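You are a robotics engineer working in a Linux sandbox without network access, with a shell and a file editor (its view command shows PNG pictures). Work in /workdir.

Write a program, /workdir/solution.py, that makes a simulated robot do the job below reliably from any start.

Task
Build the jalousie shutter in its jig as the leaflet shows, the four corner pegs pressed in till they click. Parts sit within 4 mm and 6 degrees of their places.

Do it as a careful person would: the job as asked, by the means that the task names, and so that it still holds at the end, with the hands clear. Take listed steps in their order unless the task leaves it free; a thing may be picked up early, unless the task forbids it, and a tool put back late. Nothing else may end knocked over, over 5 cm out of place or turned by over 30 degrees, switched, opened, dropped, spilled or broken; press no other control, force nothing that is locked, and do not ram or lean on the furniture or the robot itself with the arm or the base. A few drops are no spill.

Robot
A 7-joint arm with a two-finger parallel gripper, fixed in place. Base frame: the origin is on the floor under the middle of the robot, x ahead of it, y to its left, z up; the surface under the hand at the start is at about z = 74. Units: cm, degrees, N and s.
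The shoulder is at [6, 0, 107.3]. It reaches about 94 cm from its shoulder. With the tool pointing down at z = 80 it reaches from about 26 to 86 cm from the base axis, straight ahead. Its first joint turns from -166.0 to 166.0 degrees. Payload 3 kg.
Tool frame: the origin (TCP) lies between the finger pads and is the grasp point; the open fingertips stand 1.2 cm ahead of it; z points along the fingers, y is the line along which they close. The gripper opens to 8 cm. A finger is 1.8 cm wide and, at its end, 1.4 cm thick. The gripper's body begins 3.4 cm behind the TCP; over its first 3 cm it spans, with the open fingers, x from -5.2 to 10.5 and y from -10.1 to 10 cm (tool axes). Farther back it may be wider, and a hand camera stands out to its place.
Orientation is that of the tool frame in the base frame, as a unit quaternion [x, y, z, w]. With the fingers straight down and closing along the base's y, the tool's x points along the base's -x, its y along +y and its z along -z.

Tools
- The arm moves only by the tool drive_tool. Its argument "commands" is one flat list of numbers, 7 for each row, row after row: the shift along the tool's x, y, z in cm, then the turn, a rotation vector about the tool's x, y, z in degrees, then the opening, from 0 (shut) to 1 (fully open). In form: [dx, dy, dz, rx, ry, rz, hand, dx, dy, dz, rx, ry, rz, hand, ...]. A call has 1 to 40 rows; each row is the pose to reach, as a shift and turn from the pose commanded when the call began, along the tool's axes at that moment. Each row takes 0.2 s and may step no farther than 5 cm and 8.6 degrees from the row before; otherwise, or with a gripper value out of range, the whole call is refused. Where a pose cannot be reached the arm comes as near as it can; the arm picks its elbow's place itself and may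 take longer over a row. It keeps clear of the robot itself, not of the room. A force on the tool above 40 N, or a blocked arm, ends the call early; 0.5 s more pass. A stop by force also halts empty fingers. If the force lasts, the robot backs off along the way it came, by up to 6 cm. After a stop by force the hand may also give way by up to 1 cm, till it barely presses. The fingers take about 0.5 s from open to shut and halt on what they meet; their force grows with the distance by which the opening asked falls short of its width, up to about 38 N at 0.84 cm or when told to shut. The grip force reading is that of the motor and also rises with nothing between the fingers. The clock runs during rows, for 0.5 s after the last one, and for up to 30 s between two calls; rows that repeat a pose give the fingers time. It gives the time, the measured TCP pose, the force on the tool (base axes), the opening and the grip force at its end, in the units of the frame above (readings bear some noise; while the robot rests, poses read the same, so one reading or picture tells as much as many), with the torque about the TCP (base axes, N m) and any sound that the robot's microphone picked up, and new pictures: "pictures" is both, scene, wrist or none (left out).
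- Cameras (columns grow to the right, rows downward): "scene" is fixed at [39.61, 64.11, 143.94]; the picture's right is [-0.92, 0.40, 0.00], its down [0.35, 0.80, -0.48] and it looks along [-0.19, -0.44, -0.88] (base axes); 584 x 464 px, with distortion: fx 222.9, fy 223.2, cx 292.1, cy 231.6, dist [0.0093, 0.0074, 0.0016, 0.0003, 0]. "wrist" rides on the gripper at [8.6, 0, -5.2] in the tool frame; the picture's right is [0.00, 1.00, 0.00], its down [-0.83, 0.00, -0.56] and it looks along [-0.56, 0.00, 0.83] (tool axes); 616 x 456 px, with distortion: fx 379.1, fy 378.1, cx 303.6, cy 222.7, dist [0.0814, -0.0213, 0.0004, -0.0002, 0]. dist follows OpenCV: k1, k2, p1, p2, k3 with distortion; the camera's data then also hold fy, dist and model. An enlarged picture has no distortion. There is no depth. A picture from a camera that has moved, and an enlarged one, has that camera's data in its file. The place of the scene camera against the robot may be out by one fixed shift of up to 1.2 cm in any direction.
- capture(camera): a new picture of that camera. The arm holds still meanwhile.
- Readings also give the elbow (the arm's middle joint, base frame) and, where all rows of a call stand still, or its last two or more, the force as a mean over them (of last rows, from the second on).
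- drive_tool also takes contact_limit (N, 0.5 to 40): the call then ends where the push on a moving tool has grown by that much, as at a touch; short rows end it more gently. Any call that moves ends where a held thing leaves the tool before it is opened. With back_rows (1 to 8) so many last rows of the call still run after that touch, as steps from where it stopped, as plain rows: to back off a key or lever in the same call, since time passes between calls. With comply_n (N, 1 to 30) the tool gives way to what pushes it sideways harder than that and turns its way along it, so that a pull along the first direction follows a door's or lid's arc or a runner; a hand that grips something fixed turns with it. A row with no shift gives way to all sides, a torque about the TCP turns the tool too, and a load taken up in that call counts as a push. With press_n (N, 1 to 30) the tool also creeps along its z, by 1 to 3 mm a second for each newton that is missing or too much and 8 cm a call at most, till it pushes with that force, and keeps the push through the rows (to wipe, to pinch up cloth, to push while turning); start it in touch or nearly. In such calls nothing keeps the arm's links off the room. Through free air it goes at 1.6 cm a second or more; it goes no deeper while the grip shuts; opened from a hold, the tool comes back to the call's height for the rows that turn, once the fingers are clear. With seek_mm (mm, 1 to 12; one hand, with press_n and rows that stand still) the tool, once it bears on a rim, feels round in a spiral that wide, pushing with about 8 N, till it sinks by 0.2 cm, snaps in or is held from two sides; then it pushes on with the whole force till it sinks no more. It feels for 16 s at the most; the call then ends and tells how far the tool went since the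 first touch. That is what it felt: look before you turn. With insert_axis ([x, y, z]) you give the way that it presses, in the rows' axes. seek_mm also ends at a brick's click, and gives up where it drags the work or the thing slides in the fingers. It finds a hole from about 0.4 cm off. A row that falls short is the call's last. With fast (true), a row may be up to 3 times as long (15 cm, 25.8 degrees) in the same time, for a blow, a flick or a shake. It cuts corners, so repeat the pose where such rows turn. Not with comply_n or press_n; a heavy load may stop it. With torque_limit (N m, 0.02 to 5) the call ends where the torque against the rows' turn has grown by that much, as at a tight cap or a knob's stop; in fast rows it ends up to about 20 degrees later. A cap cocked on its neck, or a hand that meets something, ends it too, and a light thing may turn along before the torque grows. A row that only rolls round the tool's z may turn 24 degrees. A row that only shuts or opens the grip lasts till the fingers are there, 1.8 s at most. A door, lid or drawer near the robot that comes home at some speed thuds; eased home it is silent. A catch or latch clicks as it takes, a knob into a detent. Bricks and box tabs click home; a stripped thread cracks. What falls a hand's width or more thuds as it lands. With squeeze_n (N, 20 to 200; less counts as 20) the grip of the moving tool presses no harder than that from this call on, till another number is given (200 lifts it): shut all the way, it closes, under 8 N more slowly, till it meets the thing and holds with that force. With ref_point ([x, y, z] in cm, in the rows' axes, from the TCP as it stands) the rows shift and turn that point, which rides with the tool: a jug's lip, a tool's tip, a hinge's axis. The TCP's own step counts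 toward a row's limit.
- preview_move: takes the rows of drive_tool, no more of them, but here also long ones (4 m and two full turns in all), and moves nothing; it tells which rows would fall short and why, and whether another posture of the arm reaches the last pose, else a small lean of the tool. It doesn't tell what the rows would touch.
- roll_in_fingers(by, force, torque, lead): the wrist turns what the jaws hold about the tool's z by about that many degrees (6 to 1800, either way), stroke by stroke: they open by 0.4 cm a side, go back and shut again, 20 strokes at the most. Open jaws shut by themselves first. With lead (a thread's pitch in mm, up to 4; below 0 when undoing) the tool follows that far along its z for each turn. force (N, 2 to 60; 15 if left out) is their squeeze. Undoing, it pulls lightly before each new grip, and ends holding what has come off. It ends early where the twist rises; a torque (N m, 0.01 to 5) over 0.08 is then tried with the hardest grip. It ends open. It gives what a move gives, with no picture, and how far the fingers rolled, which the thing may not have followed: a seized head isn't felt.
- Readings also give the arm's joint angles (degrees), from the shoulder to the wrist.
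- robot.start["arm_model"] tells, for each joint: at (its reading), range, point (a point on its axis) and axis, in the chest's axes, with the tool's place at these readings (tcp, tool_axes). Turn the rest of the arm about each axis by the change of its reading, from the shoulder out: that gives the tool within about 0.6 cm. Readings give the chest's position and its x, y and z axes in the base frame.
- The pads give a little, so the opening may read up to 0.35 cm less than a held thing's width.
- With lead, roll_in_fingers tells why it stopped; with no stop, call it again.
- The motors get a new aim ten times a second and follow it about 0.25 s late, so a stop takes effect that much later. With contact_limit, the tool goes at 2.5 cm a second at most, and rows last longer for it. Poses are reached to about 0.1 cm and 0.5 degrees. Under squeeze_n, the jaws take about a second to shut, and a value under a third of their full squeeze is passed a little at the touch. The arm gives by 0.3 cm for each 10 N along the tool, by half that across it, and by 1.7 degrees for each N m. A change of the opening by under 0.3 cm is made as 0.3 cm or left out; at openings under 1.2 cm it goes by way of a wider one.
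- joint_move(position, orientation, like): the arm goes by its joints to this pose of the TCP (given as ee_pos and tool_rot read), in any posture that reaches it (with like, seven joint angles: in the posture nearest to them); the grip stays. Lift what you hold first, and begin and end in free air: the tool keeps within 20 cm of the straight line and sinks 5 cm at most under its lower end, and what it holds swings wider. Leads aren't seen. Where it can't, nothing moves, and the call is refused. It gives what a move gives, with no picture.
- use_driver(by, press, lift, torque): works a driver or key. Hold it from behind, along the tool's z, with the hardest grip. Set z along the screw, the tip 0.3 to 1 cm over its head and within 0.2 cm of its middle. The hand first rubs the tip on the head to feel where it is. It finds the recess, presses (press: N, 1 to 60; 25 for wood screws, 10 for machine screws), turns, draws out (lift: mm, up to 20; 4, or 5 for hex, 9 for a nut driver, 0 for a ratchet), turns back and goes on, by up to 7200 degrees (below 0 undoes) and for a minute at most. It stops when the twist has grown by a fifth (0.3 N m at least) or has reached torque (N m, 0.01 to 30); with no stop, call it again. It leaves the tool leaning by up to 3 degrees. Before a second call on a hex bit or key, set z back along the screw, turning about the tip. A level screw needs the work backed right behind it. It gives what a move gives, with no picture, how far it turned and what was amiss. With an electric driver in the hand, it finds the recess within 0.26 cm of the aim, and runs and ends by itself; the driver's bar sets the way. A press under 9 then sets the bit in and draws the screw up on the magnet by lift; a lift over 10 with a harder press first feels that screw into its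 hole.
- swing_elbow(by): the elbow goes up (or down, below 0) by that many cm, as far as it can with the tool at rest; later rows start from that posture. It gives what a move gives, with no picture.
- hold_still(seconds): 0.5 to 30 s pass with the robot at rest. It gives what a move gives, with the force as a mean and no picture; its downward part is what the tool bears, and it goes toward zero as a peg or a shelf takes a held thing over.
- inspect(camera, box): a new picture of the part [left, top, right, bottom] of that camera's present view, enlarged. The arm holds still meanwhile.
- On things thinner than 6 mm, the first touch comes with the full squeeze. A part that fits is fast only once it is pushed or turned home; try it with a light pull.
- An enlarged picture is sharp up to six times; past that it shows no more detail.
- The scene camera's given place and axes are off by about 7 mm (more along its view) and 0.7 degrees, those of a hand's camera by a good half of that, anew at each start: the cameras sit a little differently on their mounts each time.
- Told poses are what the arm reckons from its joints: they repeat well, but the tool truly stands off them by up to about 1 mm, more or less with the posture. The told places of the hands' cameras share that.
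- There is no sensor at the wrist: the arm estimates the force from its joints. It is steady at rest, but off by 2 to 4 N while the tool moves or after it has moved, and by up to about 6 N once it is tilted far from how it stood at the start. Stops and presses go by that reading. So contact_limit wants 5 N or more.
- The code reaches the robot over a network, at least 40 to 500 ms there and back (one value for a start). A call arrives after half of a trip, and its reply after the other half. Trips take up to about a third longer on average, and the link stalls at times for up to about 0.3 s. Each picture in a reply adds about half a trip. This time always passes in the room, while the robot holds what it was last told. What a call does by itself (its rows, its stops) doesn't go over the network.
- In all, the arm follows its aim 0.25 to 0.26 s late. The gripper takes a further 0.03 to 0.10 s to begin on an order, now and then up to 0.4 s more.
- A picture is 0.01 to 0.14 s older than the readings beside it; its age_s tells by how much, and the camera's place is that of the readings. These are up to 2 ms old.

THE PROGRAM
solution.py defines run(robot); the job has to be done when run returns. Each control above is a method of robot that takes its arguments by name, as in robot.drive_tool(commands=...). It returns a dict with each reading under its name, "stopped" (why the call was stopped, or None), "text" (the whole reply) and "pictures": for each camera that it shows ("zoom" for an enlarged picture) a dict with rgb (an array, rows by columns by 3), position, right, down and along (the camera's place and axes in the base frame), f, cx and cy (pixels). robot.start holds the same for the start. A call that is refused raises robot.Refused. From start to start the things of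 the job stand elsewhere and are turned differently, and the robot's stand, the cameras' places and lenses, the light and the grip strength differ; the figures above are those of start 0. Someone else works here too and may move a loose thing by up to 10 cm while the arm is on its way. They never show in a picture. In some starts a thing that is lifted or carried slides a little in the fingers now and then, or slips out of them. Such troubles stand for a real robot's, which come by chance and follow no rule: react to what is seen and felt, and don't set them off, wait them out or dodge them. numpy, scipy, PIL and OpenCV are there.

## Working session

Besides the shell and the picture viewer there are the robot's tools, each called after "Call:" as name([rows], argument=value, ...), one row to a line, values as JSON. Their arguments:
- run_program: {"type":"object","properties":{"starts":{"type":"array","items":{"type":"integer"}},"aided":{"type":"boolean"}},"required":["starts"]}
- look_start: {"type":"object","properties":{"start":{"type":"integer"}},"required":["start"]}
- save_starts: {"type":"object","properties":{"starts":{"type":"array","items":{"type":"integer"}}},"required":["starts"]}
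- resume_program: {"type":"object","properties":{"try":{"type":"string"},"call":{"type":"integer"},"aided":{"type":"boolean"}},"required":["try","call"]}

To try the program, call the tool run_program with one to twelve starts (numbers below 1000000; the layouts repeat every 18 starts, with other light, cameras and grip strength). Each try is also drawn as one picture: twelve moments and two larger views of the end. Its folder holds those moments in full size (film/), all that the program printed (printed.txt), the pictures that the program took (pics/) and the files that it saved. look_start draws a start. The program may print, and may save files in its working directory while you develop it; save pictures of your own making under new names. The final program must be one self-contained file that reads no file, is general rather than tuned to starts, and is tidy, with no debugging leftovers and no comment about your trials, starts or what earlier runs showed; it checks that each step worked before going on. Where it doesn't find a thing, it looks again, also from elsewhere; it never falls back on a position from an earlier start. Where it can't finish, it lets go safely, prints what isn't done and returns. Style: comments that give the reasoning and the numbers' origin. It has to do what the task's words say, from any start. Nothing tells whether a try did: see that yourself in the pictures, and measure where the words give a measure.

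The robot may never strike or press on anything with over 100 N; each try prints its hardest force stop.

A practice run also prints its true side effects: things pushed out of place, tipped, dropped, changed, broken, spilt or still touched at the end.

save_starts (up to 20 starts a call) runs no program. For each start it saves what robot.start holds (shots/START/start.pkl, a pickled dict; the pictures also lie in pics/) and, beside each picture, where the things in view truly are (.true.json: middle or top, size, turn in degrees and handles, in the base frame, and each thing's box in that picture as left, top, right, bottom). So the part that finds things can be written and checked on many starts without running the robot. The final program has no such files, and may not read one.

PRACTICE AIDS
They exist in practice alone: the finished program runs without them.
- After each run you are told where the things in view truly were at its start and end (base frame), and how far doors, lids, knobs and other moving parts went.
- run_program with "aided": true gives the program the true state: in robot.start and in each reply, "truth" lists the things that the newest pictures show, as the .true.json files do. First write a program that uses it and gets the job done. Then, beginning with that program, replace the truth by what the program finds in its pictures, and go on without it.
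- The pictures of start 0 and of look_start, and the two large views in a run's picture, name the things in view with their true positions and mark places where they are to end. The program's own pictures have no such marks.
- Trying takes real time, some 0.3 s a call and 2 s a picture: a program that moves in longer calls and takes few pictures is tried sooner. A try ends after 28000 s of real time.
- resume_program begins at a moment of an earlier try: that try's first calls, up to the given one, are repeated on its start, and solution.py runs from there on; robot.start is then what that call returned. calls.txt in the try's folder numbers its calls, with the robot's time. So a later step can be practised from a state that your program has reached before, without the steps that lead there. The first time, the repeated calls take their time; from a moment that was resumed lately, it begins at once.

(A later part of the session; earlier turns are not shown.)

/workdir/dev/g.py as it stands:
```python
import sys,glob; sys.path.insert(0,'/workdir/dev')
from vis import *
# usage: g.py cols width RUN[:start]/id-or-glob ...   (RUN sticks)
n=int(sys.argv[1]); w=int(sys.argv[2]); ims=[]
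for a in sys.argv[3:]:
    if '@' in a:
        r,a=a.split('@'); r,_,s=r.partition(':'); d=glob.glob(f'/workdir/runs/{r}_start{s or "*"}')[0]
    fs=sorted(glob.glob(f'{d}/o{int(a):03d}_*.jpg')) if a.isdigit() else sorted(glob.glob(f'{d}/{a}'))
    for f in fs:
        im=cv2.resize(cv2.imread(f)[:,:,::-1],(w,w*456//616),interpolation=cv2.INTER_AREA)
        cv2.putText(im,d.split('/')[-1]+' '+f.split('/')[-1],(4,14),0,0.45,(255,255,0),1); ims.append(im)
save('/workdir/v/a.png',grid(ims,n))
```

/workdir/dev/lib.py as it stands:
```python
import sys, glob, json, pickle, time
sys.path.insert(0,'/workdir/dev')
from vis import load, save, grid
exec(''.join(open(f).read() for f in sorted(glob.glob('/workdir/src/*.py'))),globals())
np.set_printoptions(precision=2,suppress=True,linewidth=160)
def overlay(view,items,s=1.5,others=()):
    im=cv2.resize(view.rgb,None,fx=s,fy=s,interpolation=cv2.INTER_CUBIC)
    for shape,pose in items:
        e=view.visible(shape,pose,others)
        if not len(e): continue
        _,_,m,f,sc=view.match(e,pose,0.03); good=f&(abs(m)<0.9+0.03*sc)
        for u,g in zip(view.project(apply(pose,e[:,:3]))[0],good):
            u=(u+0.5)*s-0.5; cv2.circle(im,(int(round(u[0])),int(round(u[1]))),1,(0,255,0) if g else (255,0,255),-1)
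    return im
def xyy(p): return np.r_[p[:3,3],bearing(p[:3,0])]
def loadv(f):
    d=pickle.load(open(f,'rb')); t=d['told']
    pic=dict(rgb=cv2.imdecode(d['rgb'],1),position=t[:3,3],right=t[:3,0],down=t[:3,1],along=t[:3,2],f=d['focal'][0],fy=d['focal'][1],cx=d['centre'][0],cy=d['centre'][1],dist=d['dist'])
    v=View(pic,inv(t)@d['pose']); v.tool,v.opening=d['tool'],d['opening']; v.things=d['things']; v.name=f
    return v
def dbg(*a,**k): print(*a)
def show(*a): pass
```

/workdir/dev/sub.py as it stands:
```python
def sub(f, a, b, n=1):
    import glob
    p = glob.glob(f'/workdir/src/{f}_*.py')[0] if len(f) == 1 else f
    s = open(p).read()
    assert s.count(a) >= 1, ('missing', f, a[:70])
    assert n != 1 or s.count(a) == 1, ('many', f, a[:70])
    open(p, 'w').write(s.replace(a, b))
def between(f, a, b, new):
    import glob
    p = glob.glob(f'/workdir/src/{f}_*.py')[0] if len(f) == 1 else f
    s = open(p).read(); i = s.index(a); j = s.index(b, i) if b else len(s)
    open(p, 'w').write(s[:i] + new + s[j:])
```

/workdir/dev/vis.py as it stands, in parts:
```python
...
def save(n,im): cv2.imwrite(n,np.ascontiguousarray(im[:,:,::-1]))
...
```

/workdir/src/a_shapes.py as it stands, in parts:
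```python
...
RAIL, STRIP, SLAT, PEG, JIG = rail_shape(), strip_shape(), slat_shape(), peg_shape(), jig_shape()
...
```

Call:
run_program(starts=[1,3,4,5])

```text
start 1: the program ran to its end; ended at 701 s after 251 calls; force stops 0; side effects: none; picture: runs/021_start1/film.png
truly, at the start (base frame, cm): short blue rail middle [49.0, 21.2, 75.9], turned 35.0 degrees; slotted blue stile middle [22.7, 68.3, 75.9], turned 51.0 degrees; dark blue cover strip middle [16.5, 80.7, 74.5], turned 45.0 degrees; short blue rail middle [58.6, 27.2, 75.9], turned 40.0 degrees; slotted blue stile middle [16.7, 72.4, 75.9], turned 46.0 degrees; dark blue cover strip middle [5.9, 83.8, 74.5], turned 52.0 degrees; white slat middle [65.2, 38.8, 76.7], turned -45.0 degrees; white slat middle [66.9, 37.1, 76.7], turned -45.0 degrees; white slat middle [68.6, 35.4, 76.7], turned -45.0 degrees; white slat middle [70.3, 33.7, 76.7], turned -45.0 degrees; white slat middle [72.0, 32.0, 76.7], turned -45.0 degrees; white slat middle [73.7, 30.3, 76.7], turned -45.0 degrees; white slat middle [75.4, 28.6, 76.7], turned -45.0 degrees; white slat middle [77.1, 26.9, 76.7], turned -45.0 degrees; white slat middle [78.8, 25.2, 76.7], turned -45.0 degrees; corner peg middle [22.8, 53.6, 77.3], turned -52.0 degrees
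truly, at the end (base frame, cm): short blue rail middle [51.9, 44.4, 76.8], turned -45.0 degrees; slotted blue stile middle [34.9, 49.1, 76.8], turned -45.0 degrees; dark blue cover strip middle [47.1, 61.3, 79.2], turned 135.0 degrees; short blue rail middle [30.2, 66.0, 76.8], turned -45.0 degrees; slotted blue stile middle [47.1, 61.3, 76.8], turned -45.0 degrees; dark blue cover strip middle [35.0, 49.1, 79.2], turned 135.0 degrees; white slat middle [33.4, 62.9, 76.9], turned -45.0 degrees; white slat middle [35.3, 61.0, 76.9], turned -45.0 degrees; white slat middle [37.2, 59.0, 76.9], turned -45.0 degrees; white slat middle [39.2, 57.2, 76.9], turned -45.0 degrees; white slat middle [41.0, 55.2, 76.9], turned -45.0 degrees; white slat middle [42.9, 53.3, 76.9], turned -45.0 degrees; white slat middle [44.8, 51.4, 76.9], turned -45.0 degrees; white slat middle [46.7, 49.4, 76.9], turned -45.0 degrees; white slat middle [48.6, 47.6, 76.9], turned -45.0 degrees; corner peg middle [45.8, 38.2, 78.1], turned -90.0 degrees
slid [ 0.01  0.03 -0.78 -0.05 -7.45 -0.06] 0.95
short [0.03 0.02 0.12 0.03 0.25 0.01] [-1.1, -3.2, 2.8] [-7.89  0.05  1.65  7.91  0.03  1.58]
slid [ 0.    0.01  0.19 -0.02  1.49  0.  ] 0.88
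slid [-0.    0.03  0.05 -0.02  1.51  0.  ] 1.0
DONE 19 701.4 35

start 3: the program ran to its end; ended at 769 s after 268 calls; force stops 0; side effects: none; picture: runs/021_start3/film.png
truly, at the start (base frame, cm): short blue rail middle [49.0, 20.6, 75.9], turned 46.0 degrees; slotted blue stile middle [22.7, 68.1, 75.9], turned 51.0 degrees; dark blue cover strip middle [11.8, 76.9, 74.5], turned 46.0 degrees; short blue rail middle [55.2, 26.9, 75.9], turned 45.0 degrees; slotted blue stile middle [20.4, 77.1, 75.9], turned 44.0 degrees; dark blue cover strip middle [4.9, 83.6, 74.5], turned 56.0 degrees; white slat middle [61.1, 37.3, 76.7], turned -7.0 degrees; white slat middle [63.5, 37.0, 76.7], turned -7.0 degrees; white slat middle [65.9, 36.7, 76.7], turned -7.0 degrees; white slat middle [68.3, 36.4, 76.7], turned -7.0 degrees; white slat middle [70.6, 36.1, 76.7], turned -7.0 degrees; white slat middle [73.0, 35.8, 76.7], turned -7.0 degrees; white slat middle [75.4, 35.5, 76.7], turned -7.0 degrees; white slat middle [77.8, 35.2, 76.7], turned -7.0 degrees; white slat middle [80.2, 34.9, 76.7], turned -7.0 degrees; corner peg middle [19.5, 55.5, 77.3], turned -45.0 degrees
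truly, at the end (base frame, cm): short blue rail middle [30.1, 66.0, 76.8], turned -45.0 degrees; slotted blue stile middle [34.9, 49.1, 76.8], turned -45.0 degrees; dark blue cover strip middle [47.0, 61.3, 79.2], turned 135.0 degrees; short blue rail middle [51.7, 44.3, 76.8], turned -45.0 degrees; slotted blue stile middle [47.0, 61.3, 76.8], turned -45.0 degrees; dark blue cover strip middle [34.9, 49.1, 79.2], turned 135.0 degrees; white slat middle [33.3, 62.9, 76.9], turned -45.0 degrees; white slat middle [35.3, 61.0, 76.9], turned -45.0 degrees; white slat middle [37.2, 59.1, 76.9], turned -45.0 degrees; white slat middle [39.0, 57.1, 76.9], turned -45.0 degrees; white slat middle [40.9, 55.2, 76.9], turned -45.0 degrees; white slat middle [42.8, 53.3, 76.9], turned -45.0 degrees; white slat middle [44.7, 51.3, 76.9], turned -45.0 degrees; white slat middle [46.7, 49.5, 76.9], turned -45.0 degrees; white slat middle [48.6, 47.6, 76.9], turned -45.0 degrees; corner peg middle [45.7, 38.2, 78.1], turned -90.0 degrees
Trying again: the rail is no longer where it was.
MISHAP the rail is no longer where it was t 43.1 pic 5 at [ 32.5  -10.19   6.98  -0.43]
Trying again: a rail slipped out of the fingers.
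MISHAP a rail slipped out of the fingers t 108.5 pic 17 at [ 32.31 -10.78  10.24 -27.8 ]
slid [ 0.03 -0.01 -0.02  0.63 -0.12 -0.  ] 0.99
slat check [ 0.03  0.31  0.28 -0.52  0.13 -0.01] 0.61
slid [ 0.02 -0.02  0.1   0.75 -0.81 -0.02] 0.97
slat check [-0.02  0.3   0.29 -0.68  0.12 -0.  ] 0.62
slat check [-0.    0.19  0.17  0.16  0.24 -0.  ] 0.65
slid [ 0.   -0.03 -0.78 -0.12  6.34 -0.18] 0.95
Trying again: the fingers did not get round the peg.
MISHAP the fingers did not get round the peg t 610.9 pic 145 at [ -3.44 -15.11   7.21  -0.48]
slid [ 0.    0.    0.22 -0.05  0.5   0.  ] 0.94
slid [ 0.1   0.01  0.21  0.03  0.51 -0.  ] 0.82
DONE 19 769.3 38

start 4: the program ran to its end; ended at 710 s after 258 calls; force stops 0; side effects: none; picture: runs/021_start4/film.png
truly, at the start (base frame, cm): short blue rail middle [50.9, -22.5, 75.9], turned 1.0 degrees; slotted blue stile middle [69.9, 33.4, 75.9], turned -1.0 degrees; dark blue cover strip middle [64.0, 45.7, 74.5], turned -2.0 degrees; short blue rail middle [57.3, -21.6, 75.9], turned -4.0 degrees; slotted blue stile middle [67.3, 40.1, 75.9], turned 0.0 degrees; dark blue cover strip middle [69.9, 56.4, 74.5], turned -16.0 degrees; white slat middle [69.2, -13.5, 76.7], turned -84.0 degrees; white slat middle [69.5, -15.9, 76.7], turned -84.0 degrees; white slat middle [69.7, -18.3, 76.7], turned -84.0 degrees; white slat middle [69.9, -20.7, 76.7], turned -84.0 degrees; white slat middle [70.2, -23.1, 76.7], turned -84.0 degrees; white slat middle [70.4, -25.5, 76.7], turned -84.0 degrees; white slat middle [70.6, -27.9, 76.7], turned -84.0 degrees; white slat middle [70.9, -30.3, 76.7], turned -84.0 degrees; white slat middle [71.1, -32.6, 76.7], turned -84.0 degrees; corner peg middle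 [49.2, 14.3, 77.3], turned -81.0 degrees
truly, at the end (base frame, cm): short blue rail middle [68.0, -5.3, 76.8], turned -90.0 degrees; slotted blue stile middle [59.4, 10.0, 76.8], turned -90.0 degrees; dark blue cover strip middle [76.6, 10.0, 79.2], turned 90.0 degrees; short blue rail middle [68.0, 25.3, 76.8], turned -90.0 degrees; slotted blue stile middle [76.6, 10.0, 76.8], turned -90.0 degrees; dark blue cover strip middle [59.4, 9.9, 79.2], turned 90.0 degrees; white slat middle [68.1, 20.8, 76.9], turned -90.0 degrees; white slat middle [68.1, 18.1, 76.9], turned -90.0 degrees; white slat middle [68.1, 15.4, 76.9], turned -90.0 degrees; white slat middle [68.0, 12.7, 76.9], turned -90.0 degrees; white slat middle [68.1, 10.0, 76.9], turned -90.0 degrees; white slat middle [68.0, 7.3, 76.9], turned -90.0 degrees; white slat middle [67.9, 4.6, 76.9], turned -90.0 degrees; white slat middle [68.0, 1.9, 76.9], turned -90.0 degrees; white slat middle [68.0, -0.8, 76.9], turned -90.0 degrees; corner peg middle [59.4, -5.4, 78.1], turned -136.0 degrees
plan cover strip 9.6 grasp [10.   -0.    1.11] lean [ 0. 24. -0.] (np.float64(2.8), 0.5)
Trying again: a cover strip slipped out of the fingers.
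MISHAP a cover strip slipped out of the fingers t 516.5 pic 131 at [ -49.12   -7.71    9.66 -105.54]
plan cover strip 10.6 grasp [11.   -0.    1.11] lean [ 0. 24. -0.] (np.float64(2.8), 0.5)
slid [ 0.   -0.02  0.31 -0.01 -1.5  -0.  ] 0.91
slid [ 0.   -0.02  0.21 -0.01  0.01 -0.  ] 0.94
DONE 19 709.6 36

start 5: the program ran to its end; ended at 719 s after 264 calls; force stops 0; side effects: none; picture: runs/021_start5/film.png
truly, at the start (base frame, cm): short blue rail middle [46.8, 20.4, 75.9], turned 49.0 degrees; slotted blue stile middle [25.3, 72.3, 75.9], turned 46.0 degrees; dark blue cover strip middle [17.4, 80.7, 74.5], turned 41.0 degrees; short blue rail middle [59.5, 21.4, 75.9], turned 56.0 degrees; slotted blue stile middle [20.4, 75.2, 75.9], turned 44.0 degrees; dark blue cover strip middle [5.2, 83.9, 74.5], turned 47.0 degrees; white slat middle [63.7, 37.9, 76.7], turned -30.0 degrees; white slat middle [65.8, 36.7, 76.7], turned -30.0 degrees; white slat middle [67.9, 35.6, 76.7], turned -30.0 degrees; white slat middle [69.9, 34.4, 76.7], turned -30.0 degrees; white slat middle [72.0, 33.2, 76.7], turned -30.0 degrees; white slat middle [74.1, 32.0, 76.7], turned -30.0 degrees; white slat middle [76.2, 30.8, 76.7], turned -30.0 degrees; white slat middle [78.3, 29.6, 76.7], turned -30.0 degrees; white slat middle [80.4, 28.5, 76.7], turned -30.0 degrees; corner peg middle [28.1, 41.9, 77.3], turned -50.0 degrees
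truly, at the end (base frame, cm): short blue rail middle [30.2, 66.0, 76.8], turned -45.0 degrees; slotted blue stile middle [34.9, 49.1, 76.8], turned -45.0 degrees; dark blue cover strip middle [47.0, 61.3, 79.2], turned 135.0 degrees; short blue rail middle [51.8, 44.4, 76.8], turned 135.0 degrees; slotted blue stile middle [47.0, 61.3, 76.8], turned -45.0 degrees; dark blue cover strip middle [34.9, 49.1, 79.2], turned 135.0 degrees; white slat middle [33.3, 62.9, 76.9], turned -45.0 degrees; white slat middle [35.2, 60.9, 76.9], turned -45.0 degrees; white slat middle [37.1, 59.0, 76.9], turned -45.0 degrees; white slat middle [39.0, 57.1, 76.9], turned -45.0 degrees; white slat middle [40.9, 55.2, 76.9], turned -45.0 degrees; white slat middle [42.8, 53.3, 76.9], turned -45.0 degrees; white slat middle [44.7, 51.4, 76.9], turned -45.0 degrees; white slat middle [46.6, 49.4, 76.9], turned -45.0 degrees; white slat middle [48.5, 47.6, 76.9], turned -45.0 degrees; corner peg middle [36.2, 72.2, 78.1], turned -90.0 degrees
Trying again: a stile slipped out of the fingers.
MISHAP a stile slipped out of the fingers t 176.6 pic 33 at [-24.42  -1.1    9.78  79.26]
check stile [ 0.13 -0.04  0.17  0.02 -0.15  0.11] 0.9
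slid [-0.01  0.02 -1.31 -0.01  3.25 -0.07] 1.0
slat check [-0.02  0.1   0.22  0.24 -0.05  0.02] 0.58
slid [ 0.    0.03 -0.03  0.01 -2.96 -0.08] 0.95
short [ 0.08  0.03  0.24 -0.05  0.76  0.15] [3.3, -3.1, -0.1] [-7.83  0.01  1.71  7.97  0.04  1.82]
in hand cover strip 0.63 129
in hand cover strip 0.67 133
in hand cover strip 0.63 138
in hand cover strip 0.66 140
slid [-0.03  0.02  0.03  0.    0.07 -0.03] 0.61
in hand cover strip 0.61 142
in hand peg 0.7 146
in hand peg 0.6 147
in hand peg 0.62 149
in hand peg 0.63 151
peg check [ 0.    0.01  0.01 -0.    0.    0.  ] 0.58 True
slid [ 0.1   0.02  0.24  0.02 -8.48  0.  ] 0.58
in hand peg 0.58 156
slid [-0.    0.   -0.21  0.01  7.   -0.  ] 0.81
peg 2.08 [3.9, -1.9, -1.9]
seek [ 0.27 -0.11 -0.46 -0.48 -0.15 -0.16] ['chest position: [-0.0, -0.01, 107.29]', 'chest axes: [[1.0, 0.0, 0.0], [0.0, 1.0, 0.0], [0.0, 0.0, 1.0]]', 'stopped in row 8: it sank and bears again, or is held from two sides; the commanded pose is now the measured one']
in hand peg 0.6 162
slid [ 0.    0.02 -0.01  0.06  0.48 -0.  ] 0.89
in hand peg 0.69 171
DONE 19 718.5 39
```

```bash
cd /workdir; rm -rf src_v2; cp -r src src_v2
ls runs/021_start5/film; python3 - <<'EOF'
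import cv2,glob,numpy as np
ims=[cv2.imread(f'/workdir/runs/021_start{s}/film.png')[600:] for s in (1,3,4,5)]
print(ims[0].shape)
cv2.imwrite('/workdir/v/a.png',np.vstack([np.hstack([cv2.resize(i,None,fx=.6,fy=.6,interpolation=cv2.INTER_AREA) for i in ims[k:k+2]]) for k in (0,2)]))
EOF
grep -n "snap" runs/021_start*/log.txt | cut -c1-40 | awk -F: '{print $1}' | uniq -c; sed -n '/=== step 15/,/MISHAP/p' runs/021_start3/log.txt | cut -c1-330 | tail -14
```

```text
00_0s.png
01_25s.png
02_69s.png
03_107s.png
04_145s.png
05_187s.png
06_241s.png
07_299s.png
08_374s.png
09_489s.png
10_605s.png
11_719s.png
(400, 1280, 3)
      4 runs/021_start1/log.txt
      4 runs/021_start3/log.txt
      4 runs/021_start4/log.txt
      4 runs/021_start5/log.txt
  [ o181_hover ]
peg in [ 0.06 -0.01  0.12  0.04  0.12 -0.01]
  t=756.8 [45.67 38.36 81.4 ] miss [ 0.03  0.01 -0.09  0.46  0.26 -0.16] F [1.3, -0.3, 1.5] op 2.63 0.0 j [ 27  27  16 126 -15  29 -36] {}  
  t=758.4 [45.62 38.34 85.9 ] miss [ 0.   -0.04 -0.06  0.33  0.18 -0.11] F [1.3, -1.3, -0.2] op 2.63 0.0 j [ 25  21  19 127 -11  34 -38] {}  
  t=760.2 [45.65 38.26 86.79] miss [-0.03  0.   -0.04  0.02  0.05 -0.04] F [-0.2, -0.7, 0.9] op 0.0 19.5 j [ 25  20  19 127 -11  35 -38] {}  
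  t=762.5 [45.67 38.33 84.25] miss [ 0.04  0.03  2.02  0.02  0.05 -0.04] F [1.5, -0.1, 1.3] op 0.0 19.4 j [ 27  23  16 127 -12  32 -38] {'contact_limit': 6} stopped in row 9: the force on the tool changed by as much as was asked; the commanded pose now lies on the row's line, as far along as the tool got ["stopped in row 9: the 
touch 1.8212937334885797 [1.5, -0.1, 1.3]
  t=765.2 [45.71 38.3  82.28] miss [-0.03  0.03 -1.97 -0.16  0.   -0.  ] F [-1.6, -2.8, 13.5] op 0.0 19.4 j [ 28  26  15 126 -14  29 -36] {'press_n': 22, 'insert_axis': [4.00119235532178e-06, 0.0028288429952125736, 0.9999959988076448]}  ['heard: snap']
press 22 [-0.01 -0.06  0.15  0.14 -0.05  0.04] [-1.6, -2.8, 13.5] True
  t=766.7 [45.63 38.24 84.76] miss [-0.06 -0.08 -0.52  0.16 -0.    0.  ] F [1.4, 1.2, 0.9] op 0.0 19.2 j [ 27  22  16 127 -12  32 -38] {}  
  t=768.2 [45.63 35.12 87.49] miss [ 0.01 -0.03  0.   -0.25 -0.03  0.27] F [1.1, 0.4, 0.6] op 7.99 0.1 j [ 15  15  25 136   3  24 -54] {'pictures': 'wrist'}  
  t=769.3 [45.64 35.12 87.5 ] miss [ 0.02 -0.    0.01 -0.05 -0.02  0.02] F [1.0, 0.3, 0.7] op 7.99 0.0 j [ 15  15  25 136   3  24 -54] {'swing': 1}  ['out of reach, approached as far as the arm can: row 1']
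peg check [-0.   0.  -0.1 -0.   0.  -0. ] 0.93 True
  [ o182_peg ]
```

View /workdir/v/a.png

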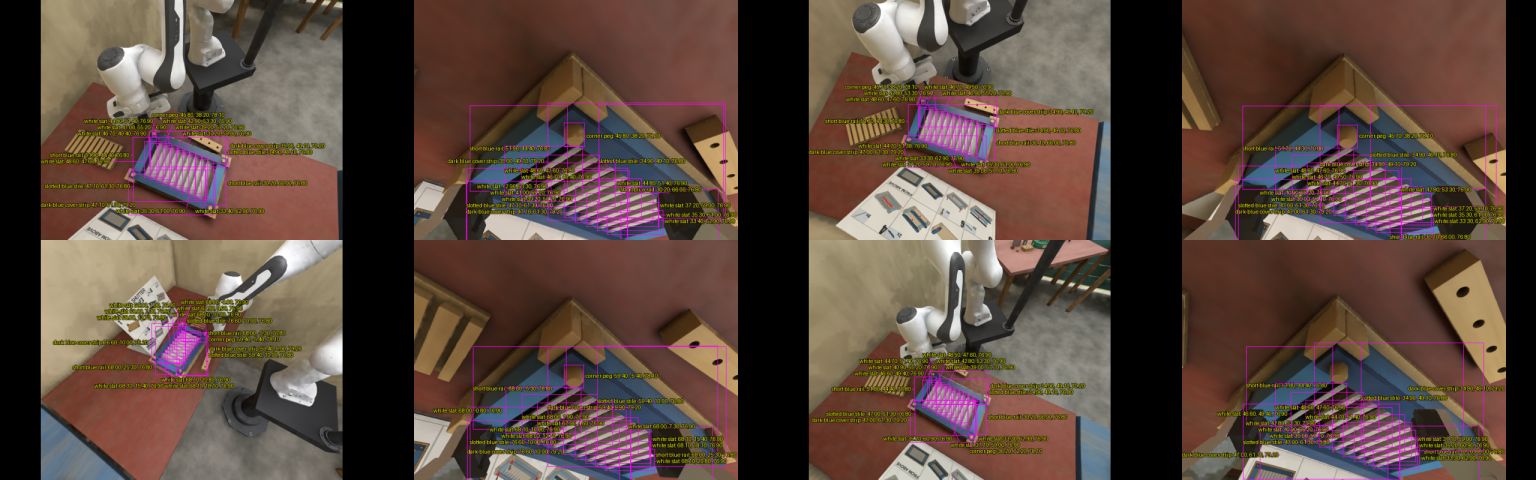

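```bash
cd /workdir; grep -B12 -A3 "MISHAP the fingers" runs/021_start3/log.txt | cut -c1-250; python3 dev/g.py 3 600 021:3@145 021:5@129 146 147 149 156 158 160 162
```

```text
  [ o144_check ]
=== step 15 peg 598.0 state 17
plan peg 1.8 grasp [0.   0.   1.06] lean [ 0. -4.  0.] (0.8, 0.8)
  t=602.1 [27.74 46.91 82.02] miss [-0.01 -0.11 -0.02  0.08  0.06 -0.09] F [1.4, -0.9, 2.9] op 2.45 0.0 j [ 25  26  36 134 -26  26 -53] {'pictures': 'wrist'}  
track block [-0.03 -0.07  0.07 -0.   -0.    0.  ] 0.95
track peg [ 0.01  0.   -0.   -0.   -0.   -0.02] 0.86
  [ o145_close ]
  t=604.0 [27.85 46.92 81.52] miss [-0.06 -0.09  0.02  0.19  0.02 -0.08] F [0.5, 0.3, 1.5] op 2.45 0.1 j [ 25  27  36 133 -27  26 -52] {}  
  t=606.7 [27.83 47.02 78.46] miss [ 0.03 -0.03  0.05  0.19  0.02 -0.08] F [1.1, -1.2, 3.1] op 2.45 0.1 j [ 29  32  31 132 -31  23 -50] {'contact_limit': 6.0}  
  t=608.0 [27.83 47.02 78.46] miss [ 0.02 -0.02  0.04  0.13  0.01 -0.06] F [1.1, -1.2, 3.1] op 1.51 26.8 j [ 29  32  31 132 -31  23 -50] {}  
  t=609.2 [27.83 47.02 78.46] miss [ 0.01 -0.02  0.03  0.09  0.01 -0.04] F [1.1, -1.2, 3.0] op 2.41 0.1 j [ 29  32  31 132 -31  23 -50] {}  
  t=610.9 [27.87 46.98 82.17] miss [-0.05 -0.02  0.03 -0.04  0.05 -0.02] F [-0.4, 0.2, 1.0] op 2.41 0.0 j [ 24  26  37 133 -26  27 -53] {}  
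MISHAP the fingers did not get round the peg t 610.9 pic 145 at [ -3.44 -15.11   7.21  -0.48]
  t=615.8 [ 22.49  50.22 109.97] miss [-0.01 -0.09 -0.07 -0.39 -0.01 -0.1 ] F [1.5, -0.1, 0.7] op 7.99 0.1 j [31 13 41 99  2 94 28] {'pictures': 'wrist'}  
  t=616.9 [ 22.49  50.22 109.97] miss [ 0.02 -0.01 -0.01 -0.1   0.08 -0.07] F [1.6, -0.1, 0.6] op 7.99 0.1 j [31 13 41 99  2 94 28] {'swing': 1}  ['out of reach, approached as far as the arm can: row 1']
search block [(0.79, [-9.4, -15.0, -1.0, 179.6]), (np.float64(0.54), [-13.4, -15.0, -1.0, 179.7])]
```

View /workdir/v/a.png

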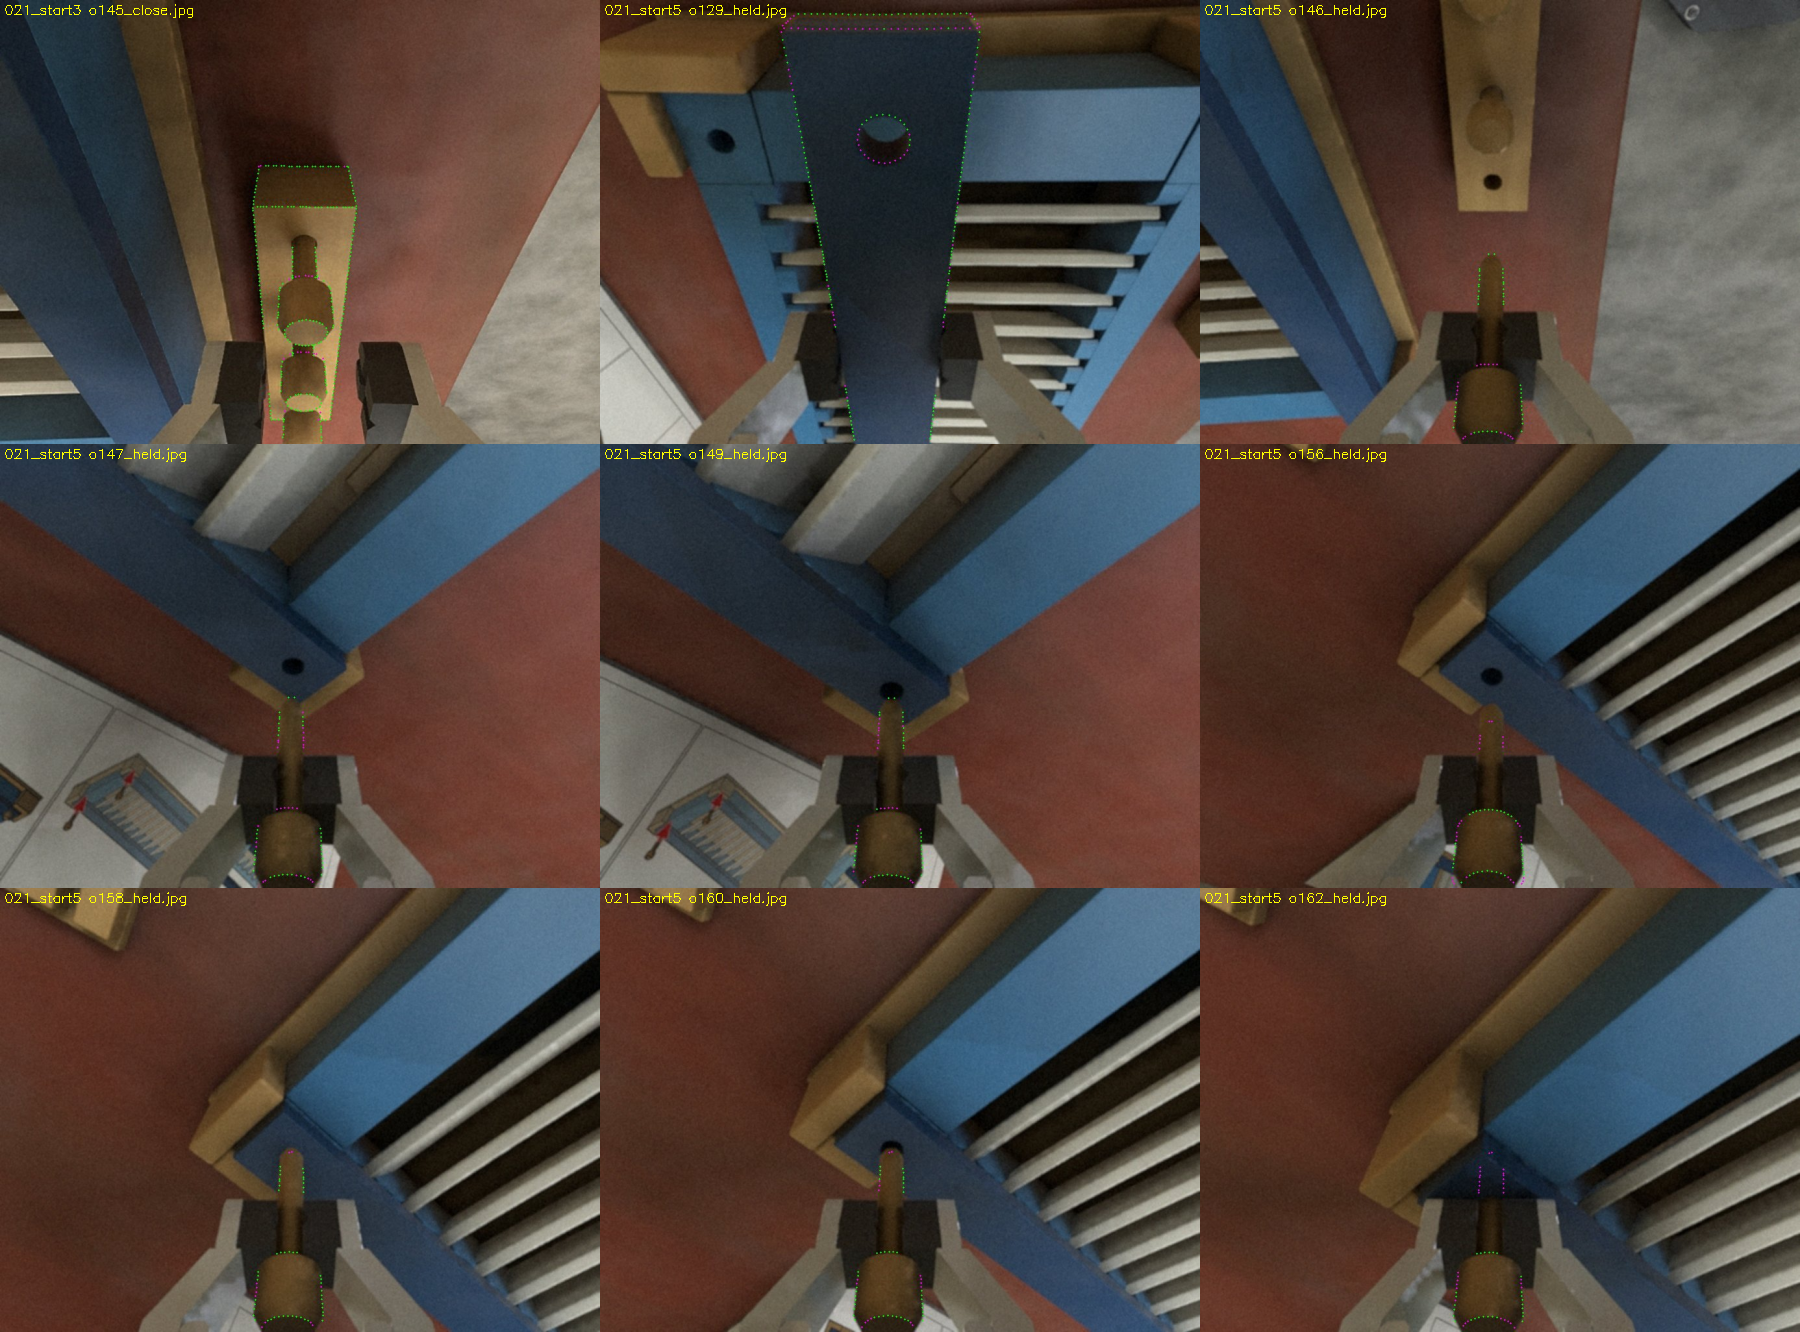

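```bash
cd /workdir; for s in 1 3 4 5; do echo == $s; sed -n '/=== step 15/,$p' runs/021_start$s/log.txt | grep -E "^(tight|slid|peg [0-9-]|===)" | tr '\n' ' ' | sed 's/=== step/\n/g; s/  */ /g' | cut -c1-420; done; cat > dev/pegv.py <<'EOF'
from lib import *
ims=[]
for f in sys.argv[1:]:
    v=loadv(glob.glob('/workdir/runs/'+f)[0]); pose=v.things[-1][1]
    im=overlay(v,[(PEG,pose)],4); 
    ims.append(np.clip(im[4*240:,4*250:4*355].astype(float)*1.3,0,255).astype(np.uint8))
save('/workdir/v/a.png',np.hstack(ims))
EOF
cd dev; python3 pegv.py '021_start1/o14[3-6]_held.pkl' '021_start3/o150_held.pkl' '021_start4/o15[0-2]_held.pkl' '021_start5/o146_held.pkl'; ls ../runs/021_start1/o14*.jpg
```

```text
== 1

 15 peg 558.1 state 15 tight [-0. 0.01 -0. 0. -0. -0. ] 0.73 slid [ 0. 0.01 0.19 -0.02 1.49 0. ] 0.88 tight [-0. -0. -0. -0.02 -0. -0. ] 1.0 tight [ 0. 0.01 -0. -0.01 -0.01 -0. ] 0.94 peg 0.18 [-1.3, -0.5, 2.1] tight [ 0. 0.02 0.01 -0. -0. 0. ] 0.96 
 16 peg 595.1 state 16 tight [0.01 0.01 0.18 0.02 0.04 0. ] 0.78 slid [-0. 0.02 0.09 0.02 6. -0. ] 0.78 tight [0.01 0.02 0.18 0.01 0.04 0. ] 1.0 tight [0.01 0.02 0.18 0.01 0.03 0. ] 1.0 peg 0.17 [-1.4, -1.2, 2.6] tight [ 0.01 0.02 0.2 -0.01 0.02 0. ] 1.0 
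 17 peg 630.8 state 17 tight [0. 0.01 0.13 0.01 0.02 0. ] 0.94 tight [ 0. 0.01 0.13 -0.03 0.02 -0. ] 0.98 tight [ 0. 0.02 0.13 -0.01 0.02 0. ] 1.0 peg 0.17 [-1.0, -2.1, 3.4] tight [ 0.01 0.02 0.13 -0.01 0.01 0. ] 0.96 
 18 peg 665.8 state 18 tight [0. 0.03 0.07 0.03 0.01 0. ] 0.86 slid [-0.1 0.02 0.11 0.07 0.99 -0. ] 0.94 tight [ 0. 0.03 0.07 -0. 0.01 0. ] 0.89 slid [ 0. 0.04 0.04 0.01 1.5 -0. ] 0.93 tight [ 0. 0.01 0.07 0. 0.01 -0. ] 0.89 slid [-0. 0.03 0.05 -0.02 1.51 0. ] 1.0 peg 0.13 [-1.2, -0.5, 3.6] tight [-0. 0.01 -0.01 -0. -0. -0. ] 1.0 
== 3

 15 peg 598.0 state 17 
 15 peg 616.9 state 18 tight [-0. 0. -0. -0.04 -0. 0. ] 0.74 slid [ 0. 0. 0.22 -0.05 0.5 0. ] 0.94 tight [-0. 0.01 -0. 0.01 0. 0. ] 0.98 tight [-0. 0. -0. -0.02 0.01 0. ] 0.96 peg 0.22 [0.5, -1.4, 5.9] tight [ 0. 0.01 0.02 0.01 0. -0. ] 0.89 slid [-0. 0.01 0. -0.01 1. 0. ] 0.92 
 16 peg 656.7 state 19 tight [0. 0. 0. 0.02 0. 0. ] 0.55 slid [ 0.1 0.01 0.21 0.03 0.51 -0. ] 0.82 tight [-0. 0.01 -0. 0.03 0.01 -0. ] 0.86 slid [-0. 0.01 -0. 0.03 0.01 0. ] 0.86 tight [ 0. 0.01 -0. 0.03 0.01 0. ] 0.84 slid [ 0. 0.01 -0. 0.05 0.01 -0. ] 0.84 peg 0.29 [1.5, -2.1, 7.7] tight [0. 0.01 0.01 0. 0. 0. ] 0.82 slid [ 0. 0. -0.1 0.02 6.5 -0. ] 0.78 
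 17 peg 694.0 state 20 tight [ 0.01 0. 0.12 0.01 0.01 -0. ] 0.85 slid [-0. 0.01 0.22 0.06 -4.99 0. ] 0.84 tight [0.01 0.01 0.12 0. 0.01 0. ] 0.9 slid [0.01 0.01 0.12 0.01 0.02 0. ] 0.88 tight [ 0.01 0.01 0.12 -0.01 0.01 -0. ] 0.92 slid [ 0.01 0.01 0.12 -0.01 0.52 0. ] 0.9 peg 0.14 [1.3, -0.3, 4.8] tight [ 0.01 0.01 0.12 -0. 0.01 -0. ] 0.88 slid [ 0.01 0.01 0.12 -0.01 0.01 0. ] 0.88 
 18 peg 731.4 state 21 tight [ 0.01 0. 0.17 -0.03 0.02 0. ] 0.98 tight [ 0.01 0.01 0.17 -0.02 0.02 -0. ] 0.91 slid [ 0.01 0.01 0.17 -0.04 0.02 0. ] 0.89 tight [ 0.01 0.01 0.17 -0.02 0.02 -0. ] 0.96 peg 0.16 [1.0, -1.7, 4.6] tight [ 0.01 0.01 0.17 -0. 0.02 -0. ] 0.87 slid [ 0.01 0.01 0.17 -0.02 0.02 0. ] 0.87 
== 4

 15 peg 559.7 state 16 tight [ 0. -0.02 0. -0.02 0. -0. ] 0.76 slid [ 0. -0.02 0.31 -0.01 -1.5 -0. ] 0.91 tight [-0. 0. -0. 0.04 0. 0. ] 0.95 tight [-0. -0. -0. 0.01 -0. 0. ] 0.95 peg 0.22 [-1.8, -1.8, 2.4] tight [-0. -0.01 -0.01 0. -0. 0. ] 1.0 
 16 peg 598.1 state 17 tight [ 0. -0.02 0. -0.01 0. -0. ] 0.73 slid [ 0. -0.02 0.21 -0.01 0.01 -0. ] 0.94 tight [-0. -0.01 0. -0.02 0.01 0. ] 0.98 tight [-0. -0.01 0. -0.02 0.01 0. ] 1.0 peg 0.05 [-1.1, -0.4, -1.1] tight [-0. -0. 0. 0. -0. 0.] 1.0 
 17 peg 634.8 state 18 tight [ 0.01 -0.02 0.17 0.04 0.02 -0. ] 0.98 tight [ 0.01 -0.02 0.17 -0.01 0.02 0. ] 1.0 tight [ 0.01 -0.02 0.17 0.01 0.02 0. ] 1.0 peg 0.26 [-2.6, 0.4, 3.6] tight [ 0.01 -0.02 0.16 0.01 0.01 0. ] 1.0 
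 18 peg 672.5 state 19 tight [ 0.01 -0.02 0.16 0.03 0.02 0. ] 1.0 tight [ 0.01 -0.01 0.16 0.01 0.02 0. ] 1.0 tight [ 0.01 -0.02 0.16 -0. 0.02 0. ] 0.98 peg 0.12 [-1.7, 0.1, 3.1] tight [ 0.01 -0.02 0.16 0.01 0.01 0. ] 0.96 
== 5

 15 peg 568.1 state 16 tight [ 0.01 0.02 0.08 0. 0.01 -0. ] 0.7 slid [ 0.01 0.02 0.09 0. -0. -0. ] 0.7 tight [ 0. 0.02 0.07 -0.03 0.02 -0. ] 0.6 slid [ -0.01 0.01 0.38 0.01 -11.49 0. ] 0.64 tight [ 0.01 0.02 0.08 -0.02 0.01 -0. ] 0.62 slid [ 0.01 0.02 0.06 -0.04 1.02 0. ] 0.59 peg 0.16 [2.1, -3.7, 2.3] tight [ 0.01 0.03 0.09 -0.01 0.02 -0. ] 0.63 slid [ 0.1 0.03 0.28 -0.02 -8.98 -0. ] 0.7 
 16 peg 604.6 state 17 tight [0.01 0.02 0.06 0.02 0.01 0. ] 0.76 slid [-0. 0.02 -0.02 0.01 3.49 -0. ] 0.62 tight [ 0.01 0.02 0.06 0. 0.01 -0. ] 0.46 slid [ 0.1 0.02 0.24 0.02 -8.48 0. ] 0.58 tight [-0.01 0. 0. 0.01 0.01 -0. ] 0.69 slid [-0. 0. -0.21 0.01 7. -0. ] 0.81 tight [-0. 0. -0. 0.01 -0. 0. ] 0.71 slid [-0. -0. -0.02 0.02 1. -0. ] 0.69 peg 2.08 [3.9, -1.9, -1.9] tight [0. 0. 0.02 0. 0. 0. ] 0.6 slid [ 0. 0. 0.
 17 peg 647.5 state 18 tight [-0. 0.02 -0. 0.05 0. 0. ] 0.79 slid [ 0. 0.02 -0.01 0.06 0.48 -0. ] 0.89 tight [-0. 0.01 -0.06 0. -0.01 0. ] 0.8 slid [-0. 0.01 -0.03 -0. -0.99 0. ] 0.79 tight [-0. 0.01 -0.06 -0.05 -0.01 -0. ] 0.77 slid [-0. 0.01 -0.06 -0.05 -0.02 0. ] 0.78 peg 0.15 [2.4, -3.8, 2.2] tight [-0. 0. -0.06 -0. -0.01 0. ] 0.69 slid [-0.01 0. -0.07 -0.05 0.48 0. ] 0.6 
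 18 peg 684.1 state 19 tight [ 0.01 0.02 -0. 0.03 -0.01 -0. ] 0.8 slid [ 0.01 0.02 -0. 0.03 -0.01 0. ] 0.8 tight [ 0. 0.02 -0. -0.01 -0.01 -0. ] 0.82 slid [ 0.01 0.02 -0.02 0.04 0.49 -0. ] 0.82 tight [ 0. 0.02 -0. 0.01 -0.01 -0. ] 0.83 slid [ 0. 0.02 -0. 0.01 -0.01 0. ] 0.69 peg 0.21 [2.9, -2.4, 2.4] tight [ 0. 0.02 0. -0. 0. 0. ] 0.72 slid [ 0. 0.02 0.1 0.02 -3.5 0. ] 0.55 
../runs/021_start1/o140_close.jpg
../runs/021_start1/o141_held.jpg
../runs/021_start1/o142_held.jpg
../runs/021_start1/o143_hover.jpg
../runs/021_start1/o144_held.jpg
../runs/021_start1/o145_hover.jpg
../runs/021_start1/o146_held.jpg
../runs/021_start1/o147_hover.jpg
../runs/021_start1/o148_peg.jpg
../runs/021_start1/o149_close.jpgTraceback (most recent call last):
  File "/workdir/dev/pegv.py", line 4, in <module>
    v=loadv(glob.glob('/workdir/runs/'+f)[0]); pose=v.things[-1][1]
            ~~~~~~~~~~~~~~~~~~~~~~~~~~~~~^^^
IndexError: list index out of range
```

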